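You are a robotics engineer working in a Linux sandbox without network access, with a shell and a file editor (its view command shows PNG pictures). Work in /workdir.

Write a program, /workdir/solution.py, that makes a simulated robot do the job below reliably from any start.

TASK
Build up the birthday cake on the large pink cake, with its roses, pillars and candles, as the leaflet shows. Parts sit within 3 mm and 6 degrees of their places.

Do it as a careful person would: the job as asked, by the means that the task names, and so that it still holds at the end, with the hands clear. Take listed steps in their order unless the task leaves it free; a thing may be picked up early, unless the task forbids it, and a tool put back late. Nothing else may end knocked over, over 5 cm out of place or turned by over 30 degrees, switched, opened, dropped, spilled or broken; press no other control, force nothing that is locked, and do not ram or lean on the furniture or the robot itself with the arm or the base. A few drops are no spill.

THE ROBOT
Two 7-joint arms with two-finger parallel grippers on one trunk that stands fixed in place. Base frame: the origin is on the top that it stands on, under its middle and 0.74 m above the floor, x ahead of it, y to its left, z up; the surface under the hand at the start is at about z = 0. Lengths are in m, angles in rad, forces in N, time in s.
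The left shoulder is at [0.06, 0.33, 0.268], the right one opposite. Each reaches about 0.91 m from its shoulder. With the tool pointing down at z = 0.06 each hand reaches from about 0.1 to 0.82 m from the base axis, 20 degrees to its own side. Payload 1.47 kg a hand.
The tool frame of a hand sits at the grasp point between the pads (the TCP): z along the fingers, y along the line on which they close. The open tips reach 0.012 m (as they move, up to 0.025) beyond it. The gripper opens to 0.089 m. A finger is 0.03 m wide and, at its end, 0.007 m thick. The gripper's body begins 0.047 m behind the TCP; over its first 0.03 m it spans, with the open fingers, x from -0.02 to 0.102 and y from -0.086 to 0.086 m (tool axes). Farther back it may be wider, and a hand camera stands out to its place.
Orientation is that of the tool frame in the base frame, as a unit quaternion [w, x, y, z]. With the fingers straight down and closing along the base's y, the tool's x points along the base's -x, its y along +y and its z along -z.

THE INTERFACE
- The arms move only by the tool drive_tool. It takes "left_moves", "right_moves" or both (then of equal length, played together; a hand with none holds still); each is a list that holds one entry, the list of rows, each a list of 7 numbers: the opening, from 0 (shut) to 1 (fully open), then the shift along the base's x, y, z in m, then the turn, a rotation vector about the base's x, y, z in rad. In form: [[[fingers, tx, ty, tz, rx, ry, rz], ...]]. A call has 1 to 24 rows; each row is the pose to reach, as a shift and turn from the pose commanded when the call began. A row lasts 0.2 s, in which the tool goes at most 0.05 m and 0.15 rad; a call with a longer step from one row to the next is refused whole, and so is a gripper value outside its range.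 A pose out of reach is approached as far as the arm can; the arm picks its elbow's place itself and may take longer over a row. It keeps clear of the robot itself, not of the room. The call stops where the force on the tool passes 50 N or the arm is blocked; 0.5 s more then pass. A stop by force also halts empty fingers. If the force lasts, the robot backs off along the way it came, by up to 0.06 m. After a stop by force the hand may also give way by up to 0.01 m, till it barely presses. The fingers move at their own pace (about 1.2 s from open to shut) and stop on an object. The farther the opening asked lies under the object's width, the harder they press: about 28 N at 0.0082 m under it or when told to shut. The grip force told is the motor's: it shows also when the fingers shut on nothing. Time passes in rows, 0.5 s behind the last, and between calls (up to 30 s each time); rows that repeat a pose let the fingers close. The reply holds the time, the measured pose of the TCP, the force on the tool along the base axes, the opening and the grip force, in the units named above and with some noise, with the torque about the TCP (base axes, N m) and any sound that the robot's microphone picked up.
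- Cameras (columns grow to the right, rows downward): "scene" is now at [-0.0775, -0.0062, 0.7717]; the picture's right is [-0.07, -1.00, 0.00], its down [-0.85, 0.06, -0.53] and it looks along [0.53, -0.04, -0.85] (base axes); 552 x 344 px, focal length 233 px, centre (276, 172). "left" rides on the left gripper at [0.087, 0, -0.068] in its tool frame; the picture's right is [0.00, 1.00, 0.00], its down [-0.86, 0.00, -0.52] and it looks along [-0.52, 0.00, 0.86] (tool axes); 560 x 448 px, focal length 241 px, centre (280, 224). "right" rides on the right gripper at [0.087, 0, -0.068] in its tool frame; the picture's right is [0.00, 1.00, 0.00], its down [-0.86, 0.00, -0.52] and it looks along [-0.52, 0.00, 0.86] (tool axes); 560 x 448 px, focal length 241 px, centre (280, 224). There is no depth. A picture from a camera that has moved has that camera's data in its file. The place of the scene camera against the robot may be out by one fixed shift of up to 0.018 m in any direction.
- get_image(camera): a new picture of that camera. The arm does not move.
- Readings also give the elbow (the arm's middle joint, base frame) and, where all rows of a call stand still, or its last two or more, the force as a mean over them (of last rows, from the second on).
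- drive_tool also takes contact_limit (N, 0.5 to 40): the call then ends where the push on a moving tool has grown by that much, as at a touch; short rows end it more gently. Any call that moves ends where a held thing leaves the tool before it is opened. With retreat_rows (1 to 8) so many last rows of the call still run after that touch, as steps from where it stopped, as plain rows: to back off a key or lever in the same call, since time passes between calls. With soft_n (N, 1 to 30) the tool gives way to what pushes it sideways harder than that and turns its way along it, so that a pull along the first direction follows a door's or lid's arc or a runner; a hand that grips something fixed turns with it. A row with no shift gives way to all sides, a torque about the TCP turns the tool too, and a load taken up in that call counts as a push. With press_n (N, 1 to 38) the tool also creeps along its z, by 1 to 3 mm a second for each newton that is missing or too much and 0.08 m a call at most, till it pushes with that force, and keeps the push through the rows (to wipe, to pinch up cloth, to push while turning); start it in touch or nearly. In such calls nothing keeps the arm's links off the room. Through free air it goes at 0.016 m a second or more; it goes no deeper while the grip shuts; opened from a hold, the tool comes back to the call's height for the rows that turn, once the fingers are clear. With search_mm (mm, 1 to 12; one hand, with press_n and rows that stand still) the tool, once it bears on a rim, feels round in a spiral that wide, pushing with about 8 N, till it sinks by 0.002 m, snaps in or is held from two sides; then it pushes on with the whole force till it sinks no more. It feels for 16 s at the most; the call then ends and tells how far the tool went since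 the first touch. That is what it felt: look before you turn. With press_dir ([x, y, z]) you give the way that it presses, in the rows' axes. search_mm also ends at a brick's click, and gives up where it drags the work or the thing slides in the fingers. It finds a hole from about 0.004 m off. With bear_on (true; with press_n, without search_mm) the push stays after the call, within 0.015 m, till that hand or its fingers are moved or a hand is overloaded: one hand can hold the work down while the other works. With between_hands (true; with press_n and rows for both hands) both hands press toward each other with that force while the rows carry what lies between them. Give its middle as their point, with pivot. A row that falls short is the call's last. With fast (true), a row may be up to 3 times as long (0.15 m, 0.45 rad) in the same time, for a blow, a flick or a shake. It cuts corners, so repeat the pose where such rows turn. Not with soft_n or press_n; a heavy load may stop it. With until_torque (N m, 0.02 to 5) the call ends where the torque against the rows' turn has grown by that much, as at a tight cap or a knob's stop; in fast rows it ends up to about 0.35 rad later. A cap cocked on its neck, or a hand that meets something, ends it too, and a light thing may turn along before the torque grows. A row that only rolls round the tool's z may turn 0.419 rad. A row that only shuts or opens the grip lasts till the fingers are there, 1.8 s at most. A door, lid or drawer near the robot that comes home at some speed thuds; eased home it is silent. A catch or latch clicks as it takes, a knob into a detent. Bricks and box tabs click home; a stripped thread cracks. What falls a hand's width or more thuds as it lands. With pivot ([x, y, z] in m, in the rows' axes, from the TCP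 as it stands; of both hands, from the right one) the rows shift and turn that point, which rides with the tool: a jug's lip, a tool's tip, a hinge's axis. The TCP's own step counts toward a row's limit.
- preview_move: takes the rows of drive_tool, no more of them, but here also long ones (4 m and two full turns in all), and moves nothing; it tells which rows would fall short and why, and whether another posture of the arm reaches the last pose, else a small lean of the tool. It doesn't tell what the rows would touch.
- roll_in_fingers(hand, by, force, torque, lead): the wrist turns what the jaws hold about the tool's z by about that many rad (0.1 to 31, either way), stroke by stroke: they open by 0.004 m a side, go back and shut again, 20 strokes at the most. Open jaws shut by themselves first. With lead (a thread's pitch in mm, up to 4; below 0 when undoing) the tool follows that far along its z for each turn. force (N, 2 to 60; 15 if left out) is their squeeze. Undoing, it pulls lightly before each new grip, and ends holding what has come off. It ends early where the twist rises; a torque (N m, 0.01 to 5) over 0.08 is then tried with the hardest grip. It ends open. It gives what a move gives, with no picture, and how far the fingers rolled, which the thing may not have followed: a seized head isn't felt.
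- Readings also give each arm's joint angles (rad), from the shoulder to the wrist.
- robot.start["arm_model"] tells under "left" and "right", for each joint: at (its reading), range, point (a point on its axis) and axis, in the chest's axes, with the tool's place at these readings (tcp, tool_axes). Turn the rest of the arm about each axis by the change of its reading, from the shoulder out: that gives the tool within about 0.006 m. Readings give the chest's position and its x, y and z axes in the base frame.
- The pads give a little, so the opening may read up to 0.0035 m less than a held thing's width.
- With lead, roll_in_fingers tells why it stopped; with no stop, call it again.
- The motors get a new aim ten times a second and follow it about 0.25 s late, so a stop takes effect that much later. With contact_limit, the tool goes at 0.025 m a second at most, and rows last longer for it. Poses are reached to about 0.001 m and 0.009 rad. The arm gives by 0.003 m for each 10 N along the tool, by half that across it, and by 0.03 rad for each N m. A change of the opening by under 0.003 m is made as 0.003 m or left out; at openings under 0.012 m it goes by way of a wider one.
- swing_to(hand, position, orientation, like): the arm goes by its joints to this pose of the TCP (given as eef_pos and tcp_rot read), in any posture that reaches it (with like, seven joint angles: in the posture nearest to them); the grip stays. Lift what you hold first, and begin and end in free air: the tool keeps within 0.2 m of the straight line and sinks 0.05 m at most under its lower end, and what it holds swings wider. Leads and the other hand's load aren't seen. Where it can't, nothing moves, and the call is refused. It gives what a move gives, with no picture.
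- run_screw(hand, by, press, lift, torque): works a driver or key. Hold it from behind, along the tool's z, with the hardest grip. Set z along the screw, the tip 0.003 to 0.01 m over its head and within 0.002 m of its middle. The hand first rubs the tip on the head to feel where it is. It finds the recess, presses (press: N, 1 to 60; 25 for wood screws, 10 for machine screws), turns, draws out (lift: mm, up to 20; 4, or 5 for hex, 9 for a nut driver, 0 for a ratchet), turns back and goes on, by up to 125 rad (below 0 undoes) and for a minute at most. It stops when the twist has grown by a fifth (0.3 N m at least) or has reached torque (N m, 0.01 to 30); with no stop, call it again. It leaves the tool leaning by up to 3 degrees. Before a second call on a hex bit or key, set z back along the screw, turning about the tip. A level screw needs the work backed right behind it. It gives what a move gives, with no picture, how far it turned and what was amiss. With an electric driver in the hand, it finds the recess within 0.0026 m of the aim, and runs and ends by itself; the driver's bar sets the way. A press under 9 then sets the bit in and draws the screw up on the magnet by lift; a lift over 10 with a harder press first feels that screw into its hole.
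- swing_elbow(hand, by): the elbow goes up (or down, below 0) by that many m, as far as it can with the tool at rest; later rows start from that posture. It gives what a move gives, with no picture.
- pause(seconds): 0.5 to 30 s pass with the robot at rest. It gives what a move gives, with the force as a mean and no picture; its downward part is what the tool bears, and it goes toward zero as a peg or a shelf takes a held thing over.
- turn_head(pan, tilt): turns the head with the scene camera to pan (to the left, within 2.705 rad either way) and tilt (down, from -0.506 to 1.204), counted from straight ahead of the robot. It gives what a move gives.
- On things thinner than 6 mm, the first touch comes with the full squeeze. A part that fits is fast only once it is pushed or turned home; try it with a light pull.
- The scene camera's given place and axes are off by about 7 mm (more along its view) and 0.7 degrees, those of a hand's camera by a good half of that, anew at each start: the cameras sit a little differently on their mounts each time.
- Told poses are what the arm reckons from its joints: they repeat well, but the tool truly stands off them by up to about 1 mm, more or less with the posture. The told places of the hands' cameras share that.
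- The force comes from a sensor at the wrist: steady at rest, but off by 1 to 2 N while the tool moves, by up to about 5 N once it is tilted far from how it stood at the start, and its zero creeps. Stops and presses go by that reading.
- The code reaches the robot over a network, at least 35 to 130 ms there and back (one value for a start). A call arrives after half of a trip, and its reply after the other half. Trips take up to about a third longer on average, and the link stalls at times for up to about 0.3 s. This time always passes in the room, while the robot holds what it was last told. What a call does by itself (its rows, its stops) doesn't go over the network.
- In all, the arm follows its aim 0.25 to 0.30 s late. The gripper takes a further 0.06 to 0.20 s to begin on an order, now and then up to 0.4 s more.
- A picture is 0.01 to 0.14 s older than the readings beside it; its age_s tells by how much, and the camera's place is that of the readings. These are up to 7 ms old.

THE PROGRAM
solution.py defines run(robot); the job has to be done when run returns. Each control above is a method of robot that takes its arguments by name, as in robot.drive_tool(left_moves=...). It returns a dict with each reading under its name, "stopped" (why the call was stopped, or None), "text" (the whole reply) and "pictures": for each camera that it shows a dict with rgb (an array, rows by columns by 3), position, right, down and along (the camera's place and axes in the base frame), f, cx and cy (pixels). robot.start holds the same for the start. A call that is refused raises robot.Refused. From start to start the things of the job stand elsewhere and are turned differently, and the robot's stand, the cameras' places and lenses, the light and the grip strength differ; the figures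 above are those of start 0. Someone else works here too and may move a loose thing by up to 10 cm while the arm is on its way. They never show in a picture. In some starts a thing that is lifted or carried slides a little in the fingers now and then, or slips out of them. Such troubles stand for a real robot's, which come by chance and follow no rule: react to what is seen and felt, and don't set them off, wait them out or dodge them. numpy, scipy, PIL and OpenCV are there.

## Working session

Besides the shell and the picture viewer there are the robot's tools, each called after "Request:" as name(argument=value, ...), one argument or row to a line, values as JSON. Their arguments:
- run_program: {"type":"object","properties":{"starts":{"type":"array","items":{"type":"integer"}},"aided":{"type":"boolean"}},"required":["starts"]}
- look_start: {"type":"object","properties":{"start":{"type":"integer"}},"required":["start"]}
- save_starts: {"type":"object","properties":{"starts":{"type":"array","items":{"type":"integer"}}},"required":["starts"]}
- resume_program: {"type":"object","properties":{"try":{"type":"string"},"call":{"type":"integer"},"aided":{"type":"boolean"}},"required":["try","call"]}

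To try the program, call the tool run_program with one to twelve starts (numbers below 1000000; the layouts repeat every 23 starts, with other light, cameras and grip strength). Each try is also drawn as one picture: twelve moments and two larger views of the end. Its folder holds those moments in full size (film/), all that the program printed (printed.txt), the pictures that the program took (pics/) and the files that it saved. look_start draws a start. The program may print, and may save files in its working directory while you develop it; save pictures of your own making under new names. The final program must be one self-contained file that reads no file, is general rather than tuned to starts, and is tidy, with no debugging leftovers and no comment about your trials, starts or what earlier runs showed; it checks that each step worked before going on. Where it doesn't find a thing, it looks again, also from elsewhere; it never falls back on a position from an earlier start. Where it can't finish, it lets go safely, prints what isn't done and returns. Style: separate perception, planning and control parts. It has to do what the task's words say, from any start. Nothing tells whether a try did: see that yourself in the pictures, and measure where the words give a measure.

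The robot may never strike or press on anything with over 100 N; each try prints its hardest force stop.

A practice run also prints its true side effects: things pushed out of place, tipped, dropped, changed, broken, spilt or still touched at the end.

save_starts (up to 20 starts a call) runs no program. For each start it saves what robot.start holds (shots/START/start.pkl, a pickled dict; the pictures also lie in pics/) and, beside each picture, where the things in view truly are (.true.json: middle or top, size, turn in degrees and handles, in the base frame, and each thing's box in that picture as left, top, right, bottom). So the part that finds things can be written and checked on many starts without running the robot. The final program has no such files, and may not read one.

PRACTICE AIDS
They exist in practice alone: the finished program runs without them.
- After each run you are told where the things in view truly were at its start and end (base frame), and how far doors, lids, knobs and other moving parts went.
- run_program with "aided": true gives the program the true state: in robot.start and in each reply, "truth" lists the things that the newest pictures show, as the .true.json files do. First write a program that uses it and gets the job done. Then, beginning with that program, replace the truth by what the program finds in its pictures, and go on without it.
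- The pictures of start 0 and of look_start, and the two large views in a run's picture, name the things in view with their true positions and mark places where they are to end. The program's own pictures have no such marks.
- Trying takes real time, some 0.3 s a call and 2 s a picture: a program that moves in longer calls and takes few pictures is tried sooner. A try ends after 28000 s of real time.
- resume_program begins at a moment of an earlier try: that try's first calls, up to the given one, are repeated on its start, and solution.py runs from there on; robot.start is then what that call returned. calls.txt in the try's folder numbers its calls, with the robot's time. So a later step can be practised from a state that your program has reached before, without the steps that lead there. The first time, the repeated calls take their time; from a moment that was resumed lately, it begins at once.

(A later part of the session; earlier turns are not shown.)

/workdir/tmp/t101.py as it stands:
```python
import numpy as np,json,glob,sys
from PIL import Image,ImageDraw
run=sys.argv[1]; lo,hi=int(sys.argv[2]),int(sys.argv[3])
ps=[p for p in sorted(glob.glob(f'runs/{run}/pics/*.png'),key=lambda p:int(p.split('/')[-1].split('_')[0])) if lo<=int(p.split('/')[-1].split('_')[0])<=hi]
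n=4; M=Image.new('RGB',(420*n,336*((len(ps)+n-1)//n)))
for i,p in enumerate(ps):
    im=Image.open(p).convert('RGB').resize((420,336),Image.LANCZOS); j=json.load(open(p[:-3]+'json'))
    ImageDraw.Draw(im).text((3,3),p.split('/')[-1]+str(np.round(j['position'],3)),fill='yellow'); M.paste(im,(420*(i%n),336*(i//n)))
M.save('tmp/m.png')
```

```bash
cd /workdir; awk '$1>440 && $1<585' runs/041_start171/calls.txt | awk '{printf "%s %s %s | ", $1,$2,$4} END{print ""}'; ls runs/041_start171/pics | grep png | tr '\n' ' ' | cut -c900-; python3 tmp/t101.py 041_start171 520 610
```

```text
441 699.2 get_image | 442 700.2 drive_tool | 443 701.1 swing_to | 444 702.7 drive_tool | 445 704.5 drive_tool | 446 705.6 drive_tool | 447 707.0 swing_to | 448 708.1 pause | 449 708.2 get_image | 450 709.9 swing_to | 451 711.0 pause | 452 711.1 get_image | 453 713.8 drive_tool | 454 716.0 swing_to | 455 717.1 pause | 456 717.2 get_image | 457 718.6 drive_tool | 458 720.9 drive_tool | 459 722.3 drive_tool | 460 723.5 drive_tool | 461 724.5 drive_tool | 462 725.6 pause | 463 727.2 swing_to | 464 729.0 swing_to | 465 730.5 drive_tool | 466 731.6 pause | 467 731.7 get_image | 468 734.3 swing_to | 469 735.4 pause | 470 735.5 get_image | 471 739.2 swing_to | 472 740.5 swing_to | 473 741.7 swing_to | 474 743.1 drive_tool | 475 744.3 pause | 476 744.4 get_image | 477 746.6 swing_to | 478 748.6 swing_to | 479 749.7 pause | 480 749.8 get_image | 481 751.4 drive_tool | 482 753.8 swing_to | 483 756.1 swing_to | 484 757.2 pause | 485 758.4 drive_tool | 486 761.6 drive_tool | 487 762.8 drive_tool | 488 764.0 drive_tool | 489 765.1 drive_tool | 490 767.0 swing_to | 491 768.6 swing_to | 492 769.8 pause | 493 769.9 get_image | 494 771.7 swing_to | 495 773.3 swing_to | 496 774.5 pause | 497 774.5 get_image | 498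 777.3 drive_tool | 499 779.5 swing_to | 500 780.6 pause | 501 780.7 get_image | 502 782.2 drive_tool | 503 784.4 drive_tool | 504 785.9 drive_tool | 505 787.1 drive_tool | 506 788.5 drive_tool | 507 789.7 pause | 508 792.7 swing_to | 509 794.4 swing_to | 510 796.2 swing_to | 511 797.6 drive_tool | 512 798.7 pause | 513 798.8 get_image | 514 801.1 swing_to | 515 802.2 pause | 516 802.3 get_image | 517 804.7 drive_tool | 518 806.9 drive_tool | 519 808.3 drive_tool | 520 809.5 drive_tool | 521 810.9 drive_tool | 522 812.8 drive_tool | 523 814.2 drive_tool | 524 815.4 drive_tool | 525 816.9 drive_tool | 526 818.7 drive_tool | 527 820.3 drive_tool | 528 821.5 drive_tool | 529 822.5 drive_tool | 530 823.6 pause | 531 823.7 get_image | 532 825.4 swing_to | 533 826.4 pause | 534 826.5 get_image | 535 828.9 swing_to | 536 830.9 swing_to | 537 832.0 pause | 538 832.1 get_image | 539 833.4 pause | 540 837.7 swing_to | 541 838.8 pause | 542 838.9 get_image | 543 840.1 swing_to | 544 842.4 swing_to | 545 843.4 pause | 546 843.5 get_image | 547 847.3 swing_to | 548 848.4 pause | 549 848.5 get_image | 550 852.8 swing_to | 551 853.9 pause | 552 854.0 get_image | 553 856.4 swing_to | 554 857.5 pause | 555 857.6 get_image | 556 859.5 swing_to | 557 860.7 pause | 558 860.8 get_image | 559 864.9 pause | 560 871.1 swing_to | 561 872.2 pause | 562 872.3 get_image | 563 874.7 swing_to | 564 875.8 pause | 565 875.9 get_image | 566 878.4 swing_to | 567 879.5 pause | 568 879.6 get_image | 569 882.7 swing_to | 570 883.8 pause | 571 883.9 get_image | 572 885.2 swing_to | 573 886.3 pause | 574 886.4 get_image | 575 888.8 swing_to | 576 889.9 pause | 577 890.0 get_image | 578 894.3 pause | 579 898.2 swing_to | 580 899.3 pause | 581 899.4 get_image | 582 901.4 swing_to | 583 902.6 pause | 584 902.7 get_image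 | 
.png 347_left.png 348_right.png 352_right.png 355_left.png 358_right.png 362_left.png 367_right.png 379_right.png 382_left.png 392_left.png 393_right.png 397_left.png 400_left.png 404_left.png 418_left.png 422_right.png 431_right.png 434_right.png 437_right.png 443_right.png 454_right.png 457_left.png 468_left.png 469_right.png 479_right.png 486_right.png 494_right.png 498_right.png 502_right.png 513_right.png 516_left.png 522_right.png 527_left.png 540_right.png 544_right.png 548_right.png 561_right.png 564_left.png 579_right.png 582_left.png 587_left.png 591_left.png 595_right.png 598_left.png 601_left.png 604_right.png 607_left.png 611_right.png 615_left.png 618_left.png 621_right.png 624_right.png 627_left.png 631_left.png 634_right.png 637_left.png 640_right.png 643_left.png 648_right.png 652_left.png 655_left.png 658_left.png 662_right.png 665_right.png 668_left.png 672_right.png 675_left.png 678_left.png 681_right.png 685_left.png 691_right.png 695_left.png 698_left.png 704_right.png 707_left.png 717_right.png 720_left.png 725_left.png 731_right.png 734_right.png 737_left.png 740_right.png 746_right.png 750_left.png 753_left.png 756_left.png 760_right.png 763_right.png 770_right.png 774_left.png 777_left.png 780_left.png 786_right.png 789_left.png 792_right.png 796_right.png 799_right.png 802_left.png 805_right.png 808_right.png 815_right.png 
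```

View /workdir/tmp/m.png

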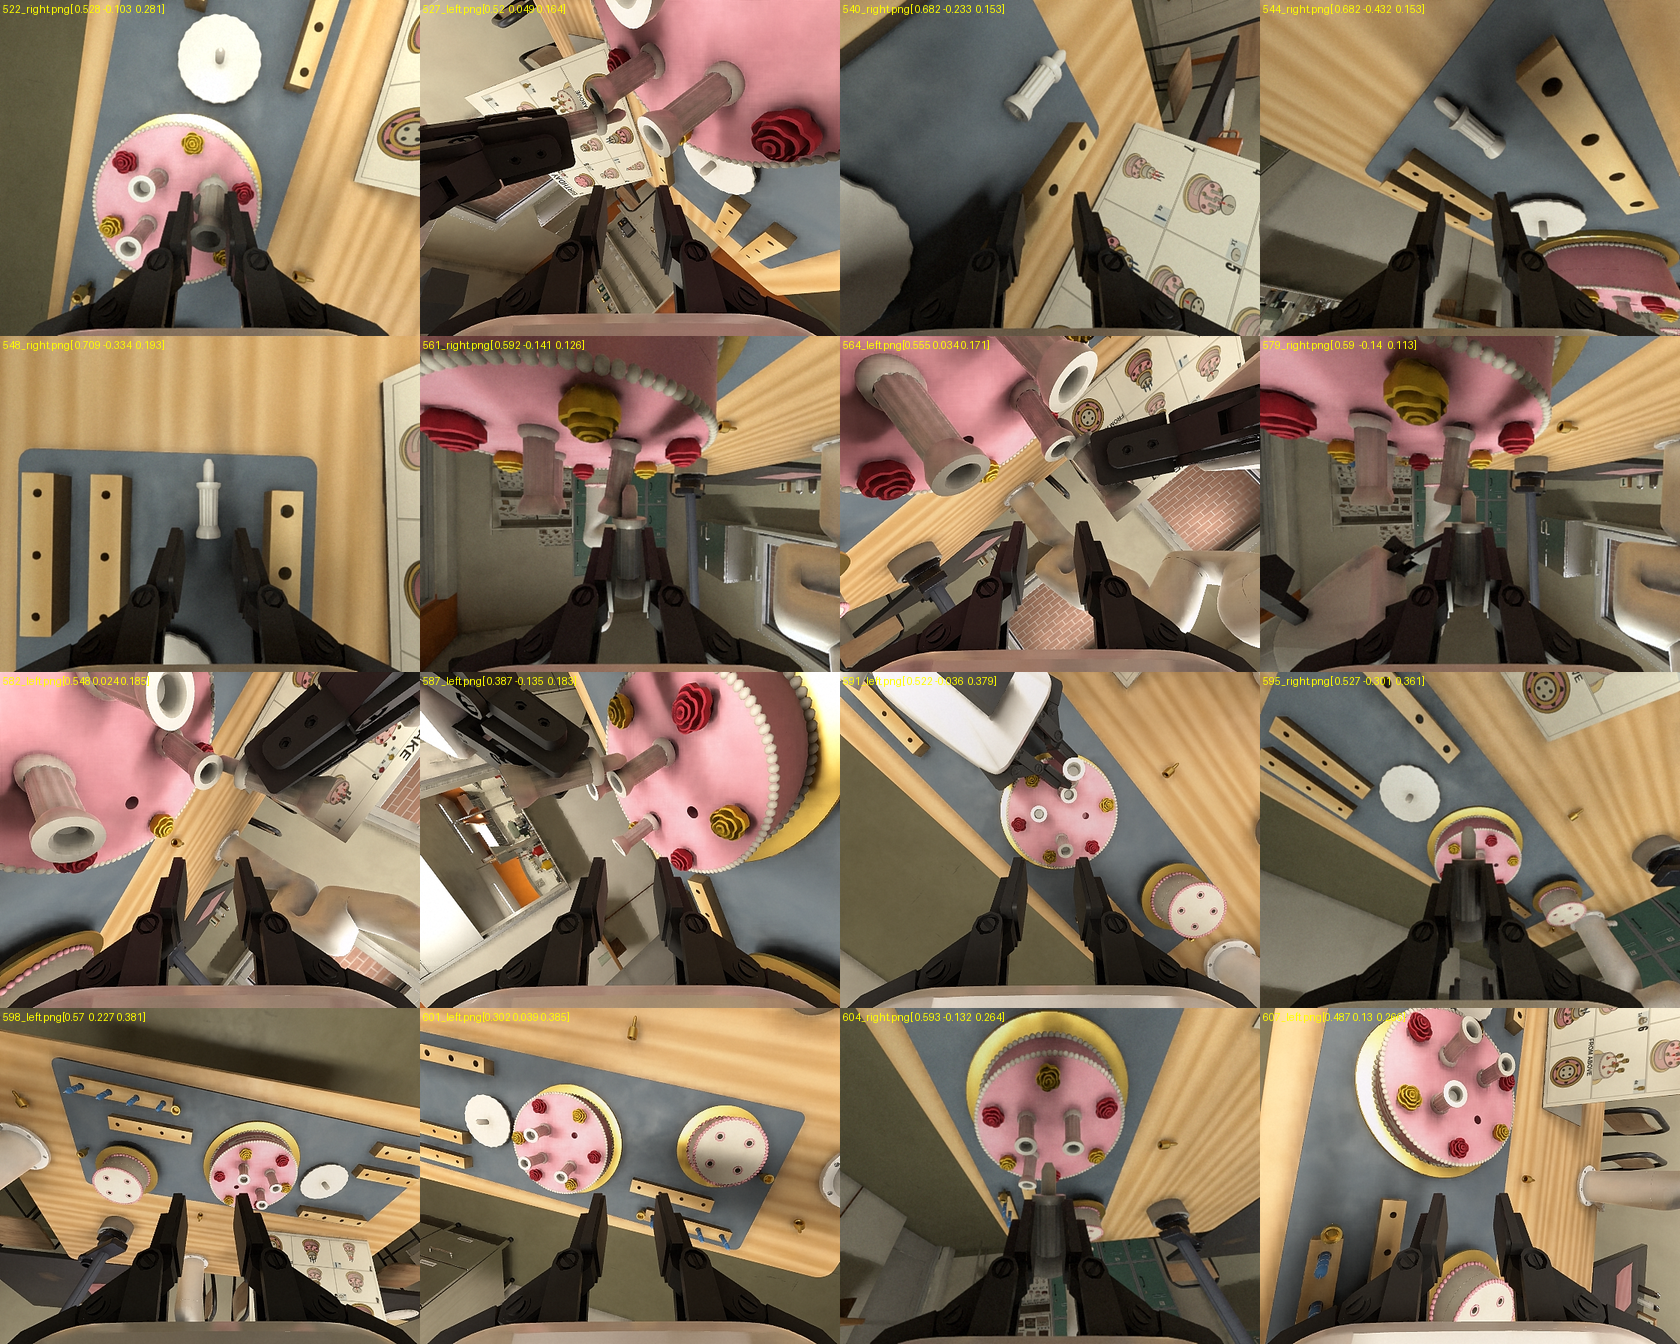

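```bash
cd /workdir; python3 tmp/t101.py 041_start171 430 530; awk '$1>370 && $1<=441' runs/041_start171/calls.txt | awk '{printf "%s %s %s | ", $1,$2,$4} END{print ""}'; cat src/n_grasp.py
```

```text
371 602.2 swing_to | 372 603.7 swing_to | 373 605.1 drive_tool | 374 606.2 pause | 375 606.3 get_image | 376 608.5 swing_to | 377 610.0 swing_to | 378 611.1 pause | 379 611.2 get_image | 380 613.3 drive_tool | 381 614.7 drive_tool | 382 618.9 drive_tool | 383 621.8 drive_tool | 384 622.8 drive_tool | 385 624.2 drive_tool | 386 625.4 drive_tool | 387 626.5 pause | 388 626.6 get_image | 389 628.6 swing_to | 390 629.7 pause | 391 629.8 get_image | 392 633.0 swing_to | 393 634.1 pause | 394 634.2 get_image | 395 636.8 drive_tool | 396 638.9 swing_to | 397 641.0 swing_to | 398 642.0 pause | 399 642.1 get_image | 400 643.6 drive_tool | 401 645.8 drive_tool | 402 647.4 drive_tool | 403 648.6 drive_tool | 404 650.0 drive_tool | 405 651.1 pause | 406 652.9 swing_to | 407 654.9 swing_to | 408 656.3 drive_tool | 409 657.4 pause | 410 657.5 get_image | 411 659.6 swing_to | 412 660.7 pause | 413 660.8 get_image | 414 662.9 drive_tool | 415 664.4 drive_tool | 416 667.8 drive_tool | 417 669.4 drive_tool | 418 672.4 drive_tool | 419 673.6 drive_tool | 420 675.1 drive_tool | 421 676.3 drive_tool | 422 677.4 pause | 423 677.5 get_image | 424 677.6 get_image | 425 679.4 drive_tool | 426 682.2 swing_to | 427 684.0 swing_to | 428 685.6 drive_tool | 429 687.2 drive_tool | 430 688.5 drive_tool | 431 689.3 drive_tool | 432 690.5 drive_tool | 433 691.6 pause | 434 691.7 get_image | 435 692.7 drive_tool | 436 693.6 swing_to | 437 695.2 drive_tool | 438 697.0 drive_tool | 439 698.0 drive_tool | 440 699.1 pause | 441 699.2 get_image | 
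# ======================================================================================
# Planning: taking parts and putting them down
# ======================================================================================

LEAST_GAP = 1.3 * MM
STAND_OFF, LIFT, HOVER = 55 * MM, 45 * MM, 20 * MM
Move = collections.namedtuple('Move', 'cost hand hold opening tool joints')
Move.__doc__ = """A hand's pose at a part, the part's pose in the hand, and the postures from there back to free air."""


def spins(count):
    return frame(about(2, np.linspace(0, 2 * np.pi, count, endpoint=False)))


def backed(tools, distances):
    """The tool poses (n, 4, 4), drawn back along the fingers by each of the distances."""
    return tools[:, None] @ frame(origin=-np.outer(distances, UP))


def drawn_back(tool, distance):
    return shifted(tool, -distance * tool[:3, 2])


def raised(poses, heights):
    return shifted(poses[:, None], np.outer(heights, UP))


@functools.cache
def holds_of(shape, offsets=(-9, 0, 9)):
    """Ways to pinch a shape: its poses in the tool frame, the widths between the pads, and their costs.

    The offsets tell how many millimetres from the pads' middle line the shape may lie.
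    """
    pitch, depth, across, inset = grid(np.radians(np.arange(-170, 181, 10)), shape.grips,
                                       np.array(offsets) * MM, [min(4.5 * MM, shape.radius - 2 * MM), 8 * MM, 13 * MM]).T
    widths = np.round(2 * shape.radius_at(depth), 4)
    tips, axes = finger_reach(widths), about(1, pitch)
    holds = frame(axes, np.c_[across, 0 * across, tips - inset] - axes[..., 2] * depth[:, None])
    levels = np.linspace(0, shape.length, 73)
    line = transform(holds, np.outer(levels, UP))
    within = np.minimum(PAD_HALF_WIDTH - np.abs(line[..., 0]), tips[:, None] - line[..., 2])
    excess = 2 * shape.radius_at(levels) - widths[:, None]
    bearing = np.where(np.abs(excess) < 1.2 * MM, np.clip(within, 0, 7 * MM), 0)
    costs = 0.6 * ramp(bearing.max(1), 7 * MM, 4 * MM) + 0.4 * ramp(bearing.sum(1) * levels[1], 6e-5, 1e-5)
    costs += 0.6 * ramp(widths, 0.6 * shape.radius_at(shape.grips[0]) * 2, 0)
    usable = ~((within > -3 * MM) & (excess > 1.5 * MM)).any(1) & (line[..., 2].min(1) > -28 * MM)
    return holds[usable], widths[usable], costs[usable]


def corner_holds(shape):
    """The same for holds near a corner of the pads, which let the hand slant low and reach under things."""
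    holds, widths, costs = holds_of(shape, (-12, 12))
    slanting = np.abs(np.abs(holds[:, 2, 2]) - 0.65) < 0.25
    return holds[slanting], widths[slanting], costs[slanting] + 1.5


def endwise_holds(shape):
    """The same for holds with one pad on either end, which serve to fetch a part out of a corner."""
    across, inset = grid(np.array([-10, -5, 0, 5, 10]) * MM, np.array([5, 8]) * MM).T
    origins = np.c_[across, np.full(len(inset), shape.length / 2), finger_reach(shape.length) - inset]
    return frame(about(0, np.pi / 2), origins), np.full(len(inset), shape.length), 1.5 + ramp(np.abs(across), 0, 15 * MM)


def pinched(hold, shape):
    """The hold that results when the pads shut on a part: it comes to lie midway between them."""
    endwise = abs(hold[1, 2]) > 0.7
    axis = unit(hold[:3, 2] * ([0, 1, 0] if endwise else [1, 0, 1]))
    depth = shape.length / 2 if endwise else np.clip((UP * finger_reach(0.02) - hold[:3, 3]) @ hold[:3, 2], 0, shape.length)
    axes = axes_along(axis, UP if endwise else np.cross([0, 1, 0], axis))
    return frame(axes, (hold[:3, 3] + hold[:3, 2] * depth) * [1, 0, 1] - axis * depth)


def release_opening(shape, holds):
    """How far the fingers open to leave a part in each of the holds."""
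    endwise = np.abs(holds[..., 1, 2]) > 0.7
    return np.where(endwise, shape.length, 2 * shape.radius_at(shape.grips).max()) + 9 * MM


def probes(seat, tool, count, span):
    """Motions by which to try a seat: none at first, then small ones round the aim. The plate is turned as well."""
    along = azimuth_of(tool[:3, 1]) + np.pi / 2
    motions = frame(origin=span * direction(along + np.radians([0, 180, 60, 240, 120, 300])))
    if seat.shape is PLATE:
        turns = seat.pose @ frame(about(2, np.array([1.3, -1.3]) * span / norm(FEET[0, :2]))) @ inverse(seat.pose)
        motions = np.concatenate([turns, motions])
    return [frame(), *motions[:count]]


class Handling:
    """Chooses how to take a part so that it can also be put where it has to go.

    So that a way that has failed is not chosen over and over, `whim` blurs the costs, and moves
    near the tool poses in `shunned` cost extra.
    """

    def __init__(self, planner):
        self.planner, self.world = planner, planner.world
        self.whim, self.shunned = 0.0, []

    def rate(self, hand, paths, openings, ignore):
        """Which paths (n, k, 4, 4) the hand can follow: indices, joints (m, k, 7), and costs for want of room.

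        A path's first pose is its tightest.
        """
        index, gaps = np.arange(len(paths)), np.full(len(paths), World.ROOM)
        for step in range(paths.shape[1]):
            for opening in np.unique(openings[index]):
                rows, body = index[openings[index] == opening], hand_balls(opening)
                room = self.world.clearance(transform(paths[rows, step], body[:, :3]), body[:, 3], ignore)
                gaps[rows] = np.minimum(gaps[rows], room)
            index = index[gaps[index] >= LEAST_GAP]
        kept, joints = self.planner.tracks(hand, paths[index])
        index = index[kept]
        for end in (0, -1):
            if len(index):
                room = self.planner.clearance(hand, joints[:, end], hand_balls(WIDEST)[-40:], None, ignore)
                index, joints = index[room > 4 * MM], joints[room > 4 * MM]
        tightness = 2 * ramp(gaps[index], 4 * MM, LEAST_GAP) + 0.8 * ramp(gaps[index], 10 * MM, 3 * MM)
        return index, joints, tightness + strain(joints).max(1, initial=0)

    def cheapest(self, hand, holds, kinds, paths, openings, costs, count, ignore=()):
        """Up to `count` moves of different kinds, cheapest first; each path comes with its hold, kind, opening and cost."""
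        tools = paths[:, 0]
        costs = costs + 0.5 * (1 + tools[:, 2, 2]) + 1.5 * self.planner.crowding(hand, tools)
        costs += self.planner.random.normal(0, self.whim, len(costs))
        for tool in self.shunned:
            unlike = norm((tools - tool)[:, :3, 3]) + 0.03 * angle_between(tools[:, :3, 2], tool[:3, 2])
            costs += 3 * ramp(unlike, 18 * MM, 6 * MM)
        lowest = transform(tools, hand_balls(openings.min())[::12, :3])[..., 2].min(1)
        order = np.flatnonzero((tools[:, 2, 2] < 0.1) & (lowest > 0))
        order, best = order[np.argsort(costs[order])], {}
        for batch in np.split(order, range(300, len(order), 300)) if len(order) else ():
            if len(best) >= count and costs[batch[0]] + 0.5 > sorted(move.cost for move in best.values())[count - 1]:
                break
            batch = batch[self.planner.arms[hand].postures(tools[batch])[1].any(-1)]
            for i, joints, extra in zip(*self.rate(hand, paths[batch], openings[batch], ignore)):
                i = batch[i]
                if kinds[i] not in best or costs[i] + extra < best[kinds[i]].cost:
                    best[kinds[i]] = Move(costs[i] + extra, hand, holds[i], openings[i], tools[i], joints)
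        return sorted(best.values(), key=lambda move: move.cost)[:count]

    def picks(self, hand, thing, holds, widths, costs, count, sides):
        """The cheapest moves that take the thing in one of the holds, from any of so many sides round its axis."""
        number, spin, slack = grid(range(len(holds)), range(sides), [0, 1]).T
        tools = thing.pose @ spins(sides)[spin] @ inverse(holds)[number]
        paths = np.concatenate([backed(tools, [0, 12 * MM, 28 * MM]), raised(tools, [LIFT]), backed(tools, [STAND_OFF])], 1)
        openings = np.minimum(widths[number] + np.array([6.5, 15])[slack] * MM, WIDEST)
        return self.cheapest(hand, holds[number], number, paths, openings, costs[number] + 0.4 * (1 - slack), count)

    def eased(self, hand, tool, pick):
        """The pose for a pick after a last look: the given one, or one as near to it as there is room for."""
        turned = frame(pick.tool[:3, :3], tool[:3, 3] + (tool - pick.tool)[:3, 2] * finger_reach(pick.opening))
        tools = np.vstack([[tool, turned], raised(turned[None], [0.7 * MM, 1.5 * MM])[0], [pick.tool]])
        index = self.rate(hand, backed(tools, [0, 12 * MM]), np.full(len(tools), pick.opening), ())[0]
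        return tools[index.min()] if len(index) else turned

    def puts(self, hand, thing, holds, hold_costs, goals, costs, rise, count=1):
        """The cheapest moves that bring the thing down to different goals in one of the holds."""
        number, goal = grid(range(len(holds)), range(len(goals))).T
        paths = raised(goals[goal] @ inverse(holds)[number], [0, rise / 3, rise])
        openings = release_opening(thing.shape, holds)[number]
        return self.cheapest(hand, holds[number], goal, paths, openings, hold_costs[number] + costs[goal], count, [thing])

    def insertion(self, hand, thing, holds, hold_costs, seats, now=None):
        """A move into one of the seats, or None: all the way if there is room for the fingers, else far enough to stand.

        Seats far from the robot are favoured, as the near ones would bar the way to them. If the
        thing's pose is given as `now`, it is turned about its axis as little as may be.
        """
        entry, poses = thing.shape.entry, np.array([seat.pose for seat in seats])
        if now is not None and thing.shape is not PLATE:
            poses = frame(axes_along(-UP, now[:3, 0]), poses[:, :3, 3])
        goals = (poses[:, None] @ spins(4 if thing.shape is PLATE else 24)).reshape(-1, 4, 4)
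        costs = 20 * thing.shape.length * ramp(goals[:, 0, 3] - poses[:, 0, 3].max(), 0, -0.06)
        if now is not None:
            costs += 1.5 * np.sqrt(angle_between(goals[:, :3, 0], now[:3, 0] * [1, 1, 0]))
        shorts = np.array([0, entry - 11 * MM] if entry > 15 * MM else [0])
        costs = np.add.outer(costs, 0.9 * (shorts > 0)).ravel()
        goals = raised(goals, shorts).reshape(-1, 4, 4)
        return next(iter(self.puts(hand, thing, holds, hold_costs, goals, costs, entry + LIFT)), None)

    def tamping(self, thing, seat):
        """A move that sets the shut fingers of either hand on top of a part in its seat, or None."""
        holds = frame(about(1, np.radians([0, 20, -20])), UP * finger_reach(0))
        number, spin = grid(range(len(holds)), range(24)).T
        paths = raised((seat.pose @ spins(24))[spin] @ inverse(holds)[number], [0, LIFT / 3, LIFT])
        moves = [move for hand in HANDS
                 for move in self.cheapest(hand, holds[number], number, paths, np.zeros(len(paths)), 2.0 * (number > 0), 1, [thing])]
        return min(moves, key=lambda move: move.cost, default=None)

    def layings(self, hand, thing, holds, hold_costs, spots, count):
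        """Moves that leave the thing at one of the spots: lying if the hold allows that, the plate on its feet."""
        shape = thing.shape
        slopes = [-np.pi / 2] if shape is PLATE else [0, 0.45, -0.45, -0.9, -1.4]
        spot, heading, slope, roll = grid(range(len(spots)), np.arange(8) * np.pi / 4, slopes, np.arange(4) * np.pi / 2).T
        places = spots[spot.astype(int)]
        axes = direction(azimuth_of(places - self.planner.arms[hand].shoulder) + heading, slope)
        lowest = (np.outer(np.sin(slope), shape.depths) - np.outer(np.cos(slope), shape.radii)).min(1) - shape.feet
        tops = places - axes * [1, 1, 0] * shape.length / 2 + np.outer(1.5 * MM - lowest, UP)
        goals = frame(axes_along(axes, direction(heading, 1.5)) @ about(2, roll), tops)
        return self.puts(hand, thing, holds, hold_costs, goals, 2 * np.abs(slope) + 0.03 * spot, LIFT, count)

    def free_spots(self, hand, board, thing, count=8):
        """Roomy places on the mat or just beside it that suit the hand, best first."""
        spots = transform(board, grid(np.arange(-0.38, 0.39, 0.02), np.arange(-0.22, 0.11, 0.02), [0]))
        level = np.stack([level_under(spots + 0.04 * way, [self.world.mat()]) for way in circle(8)])
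        spots = (spots * [1, 1, 0] + level[0, :, None] * UP)[np.ptp(level, axis=0) == 0]
        room = self.world.room(spots + 0.02 * UP, [thing])
        span = norm((spots - self.planner.arms[hand].shoulder)[:, :2])
        room -= max(thing.shape.radius - 0.015, 0)
        costs = ramp(room, 0.09, 0.04) + 3 * np.abs(span - 0.48) + 10 * (room < 0.045)
        costs += 3 * ramp(norm((spots - transform(board, STAND_PLACE[None]))[:, :2]), 0.2, 0.14)
        chosen = []
        while len(chosen) < count:
            chosen.append(spots[costs.argmin()])
            costs = costs + 2 * ramp(norm(spots - chosen[-1]), 0.06, 0)
        return np.array(chosen)

    def ways_out(self, thing):
        """Level shifts that take a part from its corner into the open without running into anything, and their costs."""
        headings, lengths = circle(24) @ self.world.mat().axes.T, np.arange(19) * 12 * MM
        shifts = (headings[:, None] * lengths[:, None]).reshape(-1, 3)
        balls = thing.shape.balls(thing.pose)
        gaps = self.world.clearance(balls[:, :3] + shifts[:, None], balls[:, 3], [thing]).reshape(len(headings), -1)
        levels = level_under(thing.middle + shifts, [self.world.mat()]).reshape(gaps.shape)
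        passable = (gaps > np.minimum(gaps[:, :1], 0) - 3 * MM) & (levels == levels[:, :1])
        line = thing.top + np.outer(np.linspace(0, thing.shape.length, 5), thing.axis)
        room = self.world.room(line + shifts[:, None], [thing]).min(1) - thing.shape.radius
        useful = np.logical_and.accumulate(passable, 1).ravel() & (room > max(room[0], 0) + 5 * MM)
        return shifts[useful], (4 * ramp(room, 30 * MM, 0) + 12 * norm(shifts))[useful]

    def tips_behind(self, thing, shifts):
        """Ways to set shut fingers behind a part, to push it along the shifts: the shift's number, tool, opening and cost."""
        floor = level_under(thing.middle, [self.world.mat()])
        heights = np.arange(floor + 3 * MM, max(thing.middle[2] + 0.3 * thing.shape.radius, floor + 4 * MM), 5 * MM)[:3]
        way, turn, lean, height, aside = grid(range(len(shifts)), np.arange(4) * np.pi / 2, [0, 0.35, -0.35, 0.8, -0.8],
                                              heights, np.array([0, 3, -3]) * MM).T
        ahead, balls = unit(shifts[way.astype(int)]), thing.shape.balls(thing.pose)
        rear = (ahead @ (thing.middle - balls[:, :3]).T + balls[:, 3]).max(1) + PAD_HALF_WIDTH * (1.2 + np.abs(lean))
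        tips = thing.middle * [1, 1, 0] - ahead * rear[:, None] + np.cross(UP, ahead) * aside[:, None]
        corner = np.c_[PAD_HALF_WIDTH * np.sign(lean) * (np.abs(lean) > 0.5), 0 * lean, 0 * lean - finger_reach(0)]
        tips[:, 2] = height + (PAD_HALF_WIDTH - np.abs(corner[:, 0])) * np.abs(np.sin(lean))
        tools = upright(tips, azimuth_of(ahead) + turn) @ frame(about(1, lean)) @ frame(origin=corner)
        costs = 60 * (height - floor) + 100 * np.abs(aside) + np.abs(np.cos(turn)) + 2 * np.abs(lean)
        return way.astype(int), tools, 0 * way, costs

    def tips_on_top(self, thing, shifts):
        """The same for finger tips that are set on top of a part, to drag it."""
        depth = min(thing.shape.grips, key=lambda grip: abs(grip - thing.shape.middle))
        radius = thing.shape.radius_at(depth)
        way, gap, flip, lean = grid(range(len(shifts)), [1, 0], [0, np.pi], [0, 0.3, -0.3, 0.75, -0.75]).T
        openings = np.round(gap * radius, 3) * (radius > 6 * MM)
        touch = thing.point(depth) + np.outer(np.sqrt(radius ** 2 - openings ** 2 / 4), UP)
        tips = np.c_[PAD_HALF_WIDTH * np.sign(lean), 0 * lean, -finger_reach(openings)]
        tools = upright(touch, azimuth_of(thing.axis) + flip) @ frame(about(1, lean)) @ frame(origin=tips)
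        return way.astype(int), tools, openings, 5 - gap + 3 * np.abs(lean)

    def shoving(self, thing, on_top):
        """A move that pushes or drags a part out of a corner, or None. Its hold tells where the part is to end."""
        shifts, costs = self.ways_out(thing)
        if not len(shifts):
            return None
        way, tools, openings, extra = (self.tips_on_top if on_top else self.tips_behind)(thing, shifts)
        paths = np.concatenate([shifted(tools[:, None], shifts[way, None] * np.linspace(0, 1, 7)[:, None]),
                                raised(shifted(tools, shifts[way]), [LIFT]), raised(tools, [LIFT])], 1)
        holds = inverse(tools) @ shifted(thing.pose, shifts[way])
        moves = [move for hand in HANDS for move in self.cheapest(hand, holds, way, paths, openings, costs[way] + extra, 1, [thing])]
        return min(moves, key=lambda move: move.cost, default=None)

    def paired(self, thing, onward, inserting):
        """The cheapest pick, by either hand, and the put that `onward(hand, holds, costs)` finds for it; or None."""
        kinds = [holds_of] if inserting else [holds_of, corner_holds, endwise_holds]
        holds, widths, costs = map(np.concatenate, zip(*(kind(thing.shape) for kind in kinds)))
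        pitches = angle_between(holds[:, :3, 2], UP)
        apt = pitches < (1.65 if inserting else np.inf)
        costs = costs + 0.5 * (pitches if inserting else np.abs(pitches - np.pi / 2))
        for count, sides in ((25, 24), (len(holds), 96)):
            pairs = []
            for hand in HANDS:
                picks = self.picks(hand, thing, holds[apt], widths[apt], costs[apt], count, sides)
                put = picks and onward(hand, np.array([pick.hold for pick in picks]), np.array([pick.cost for pick in picks]))
                pairs += [(pick, put) for pick in picks if put and (pick.hold == put.hold).all()]
            if pairs:
                return min(pairs, key=lambda pair: pair[1].cost)
        return None
```

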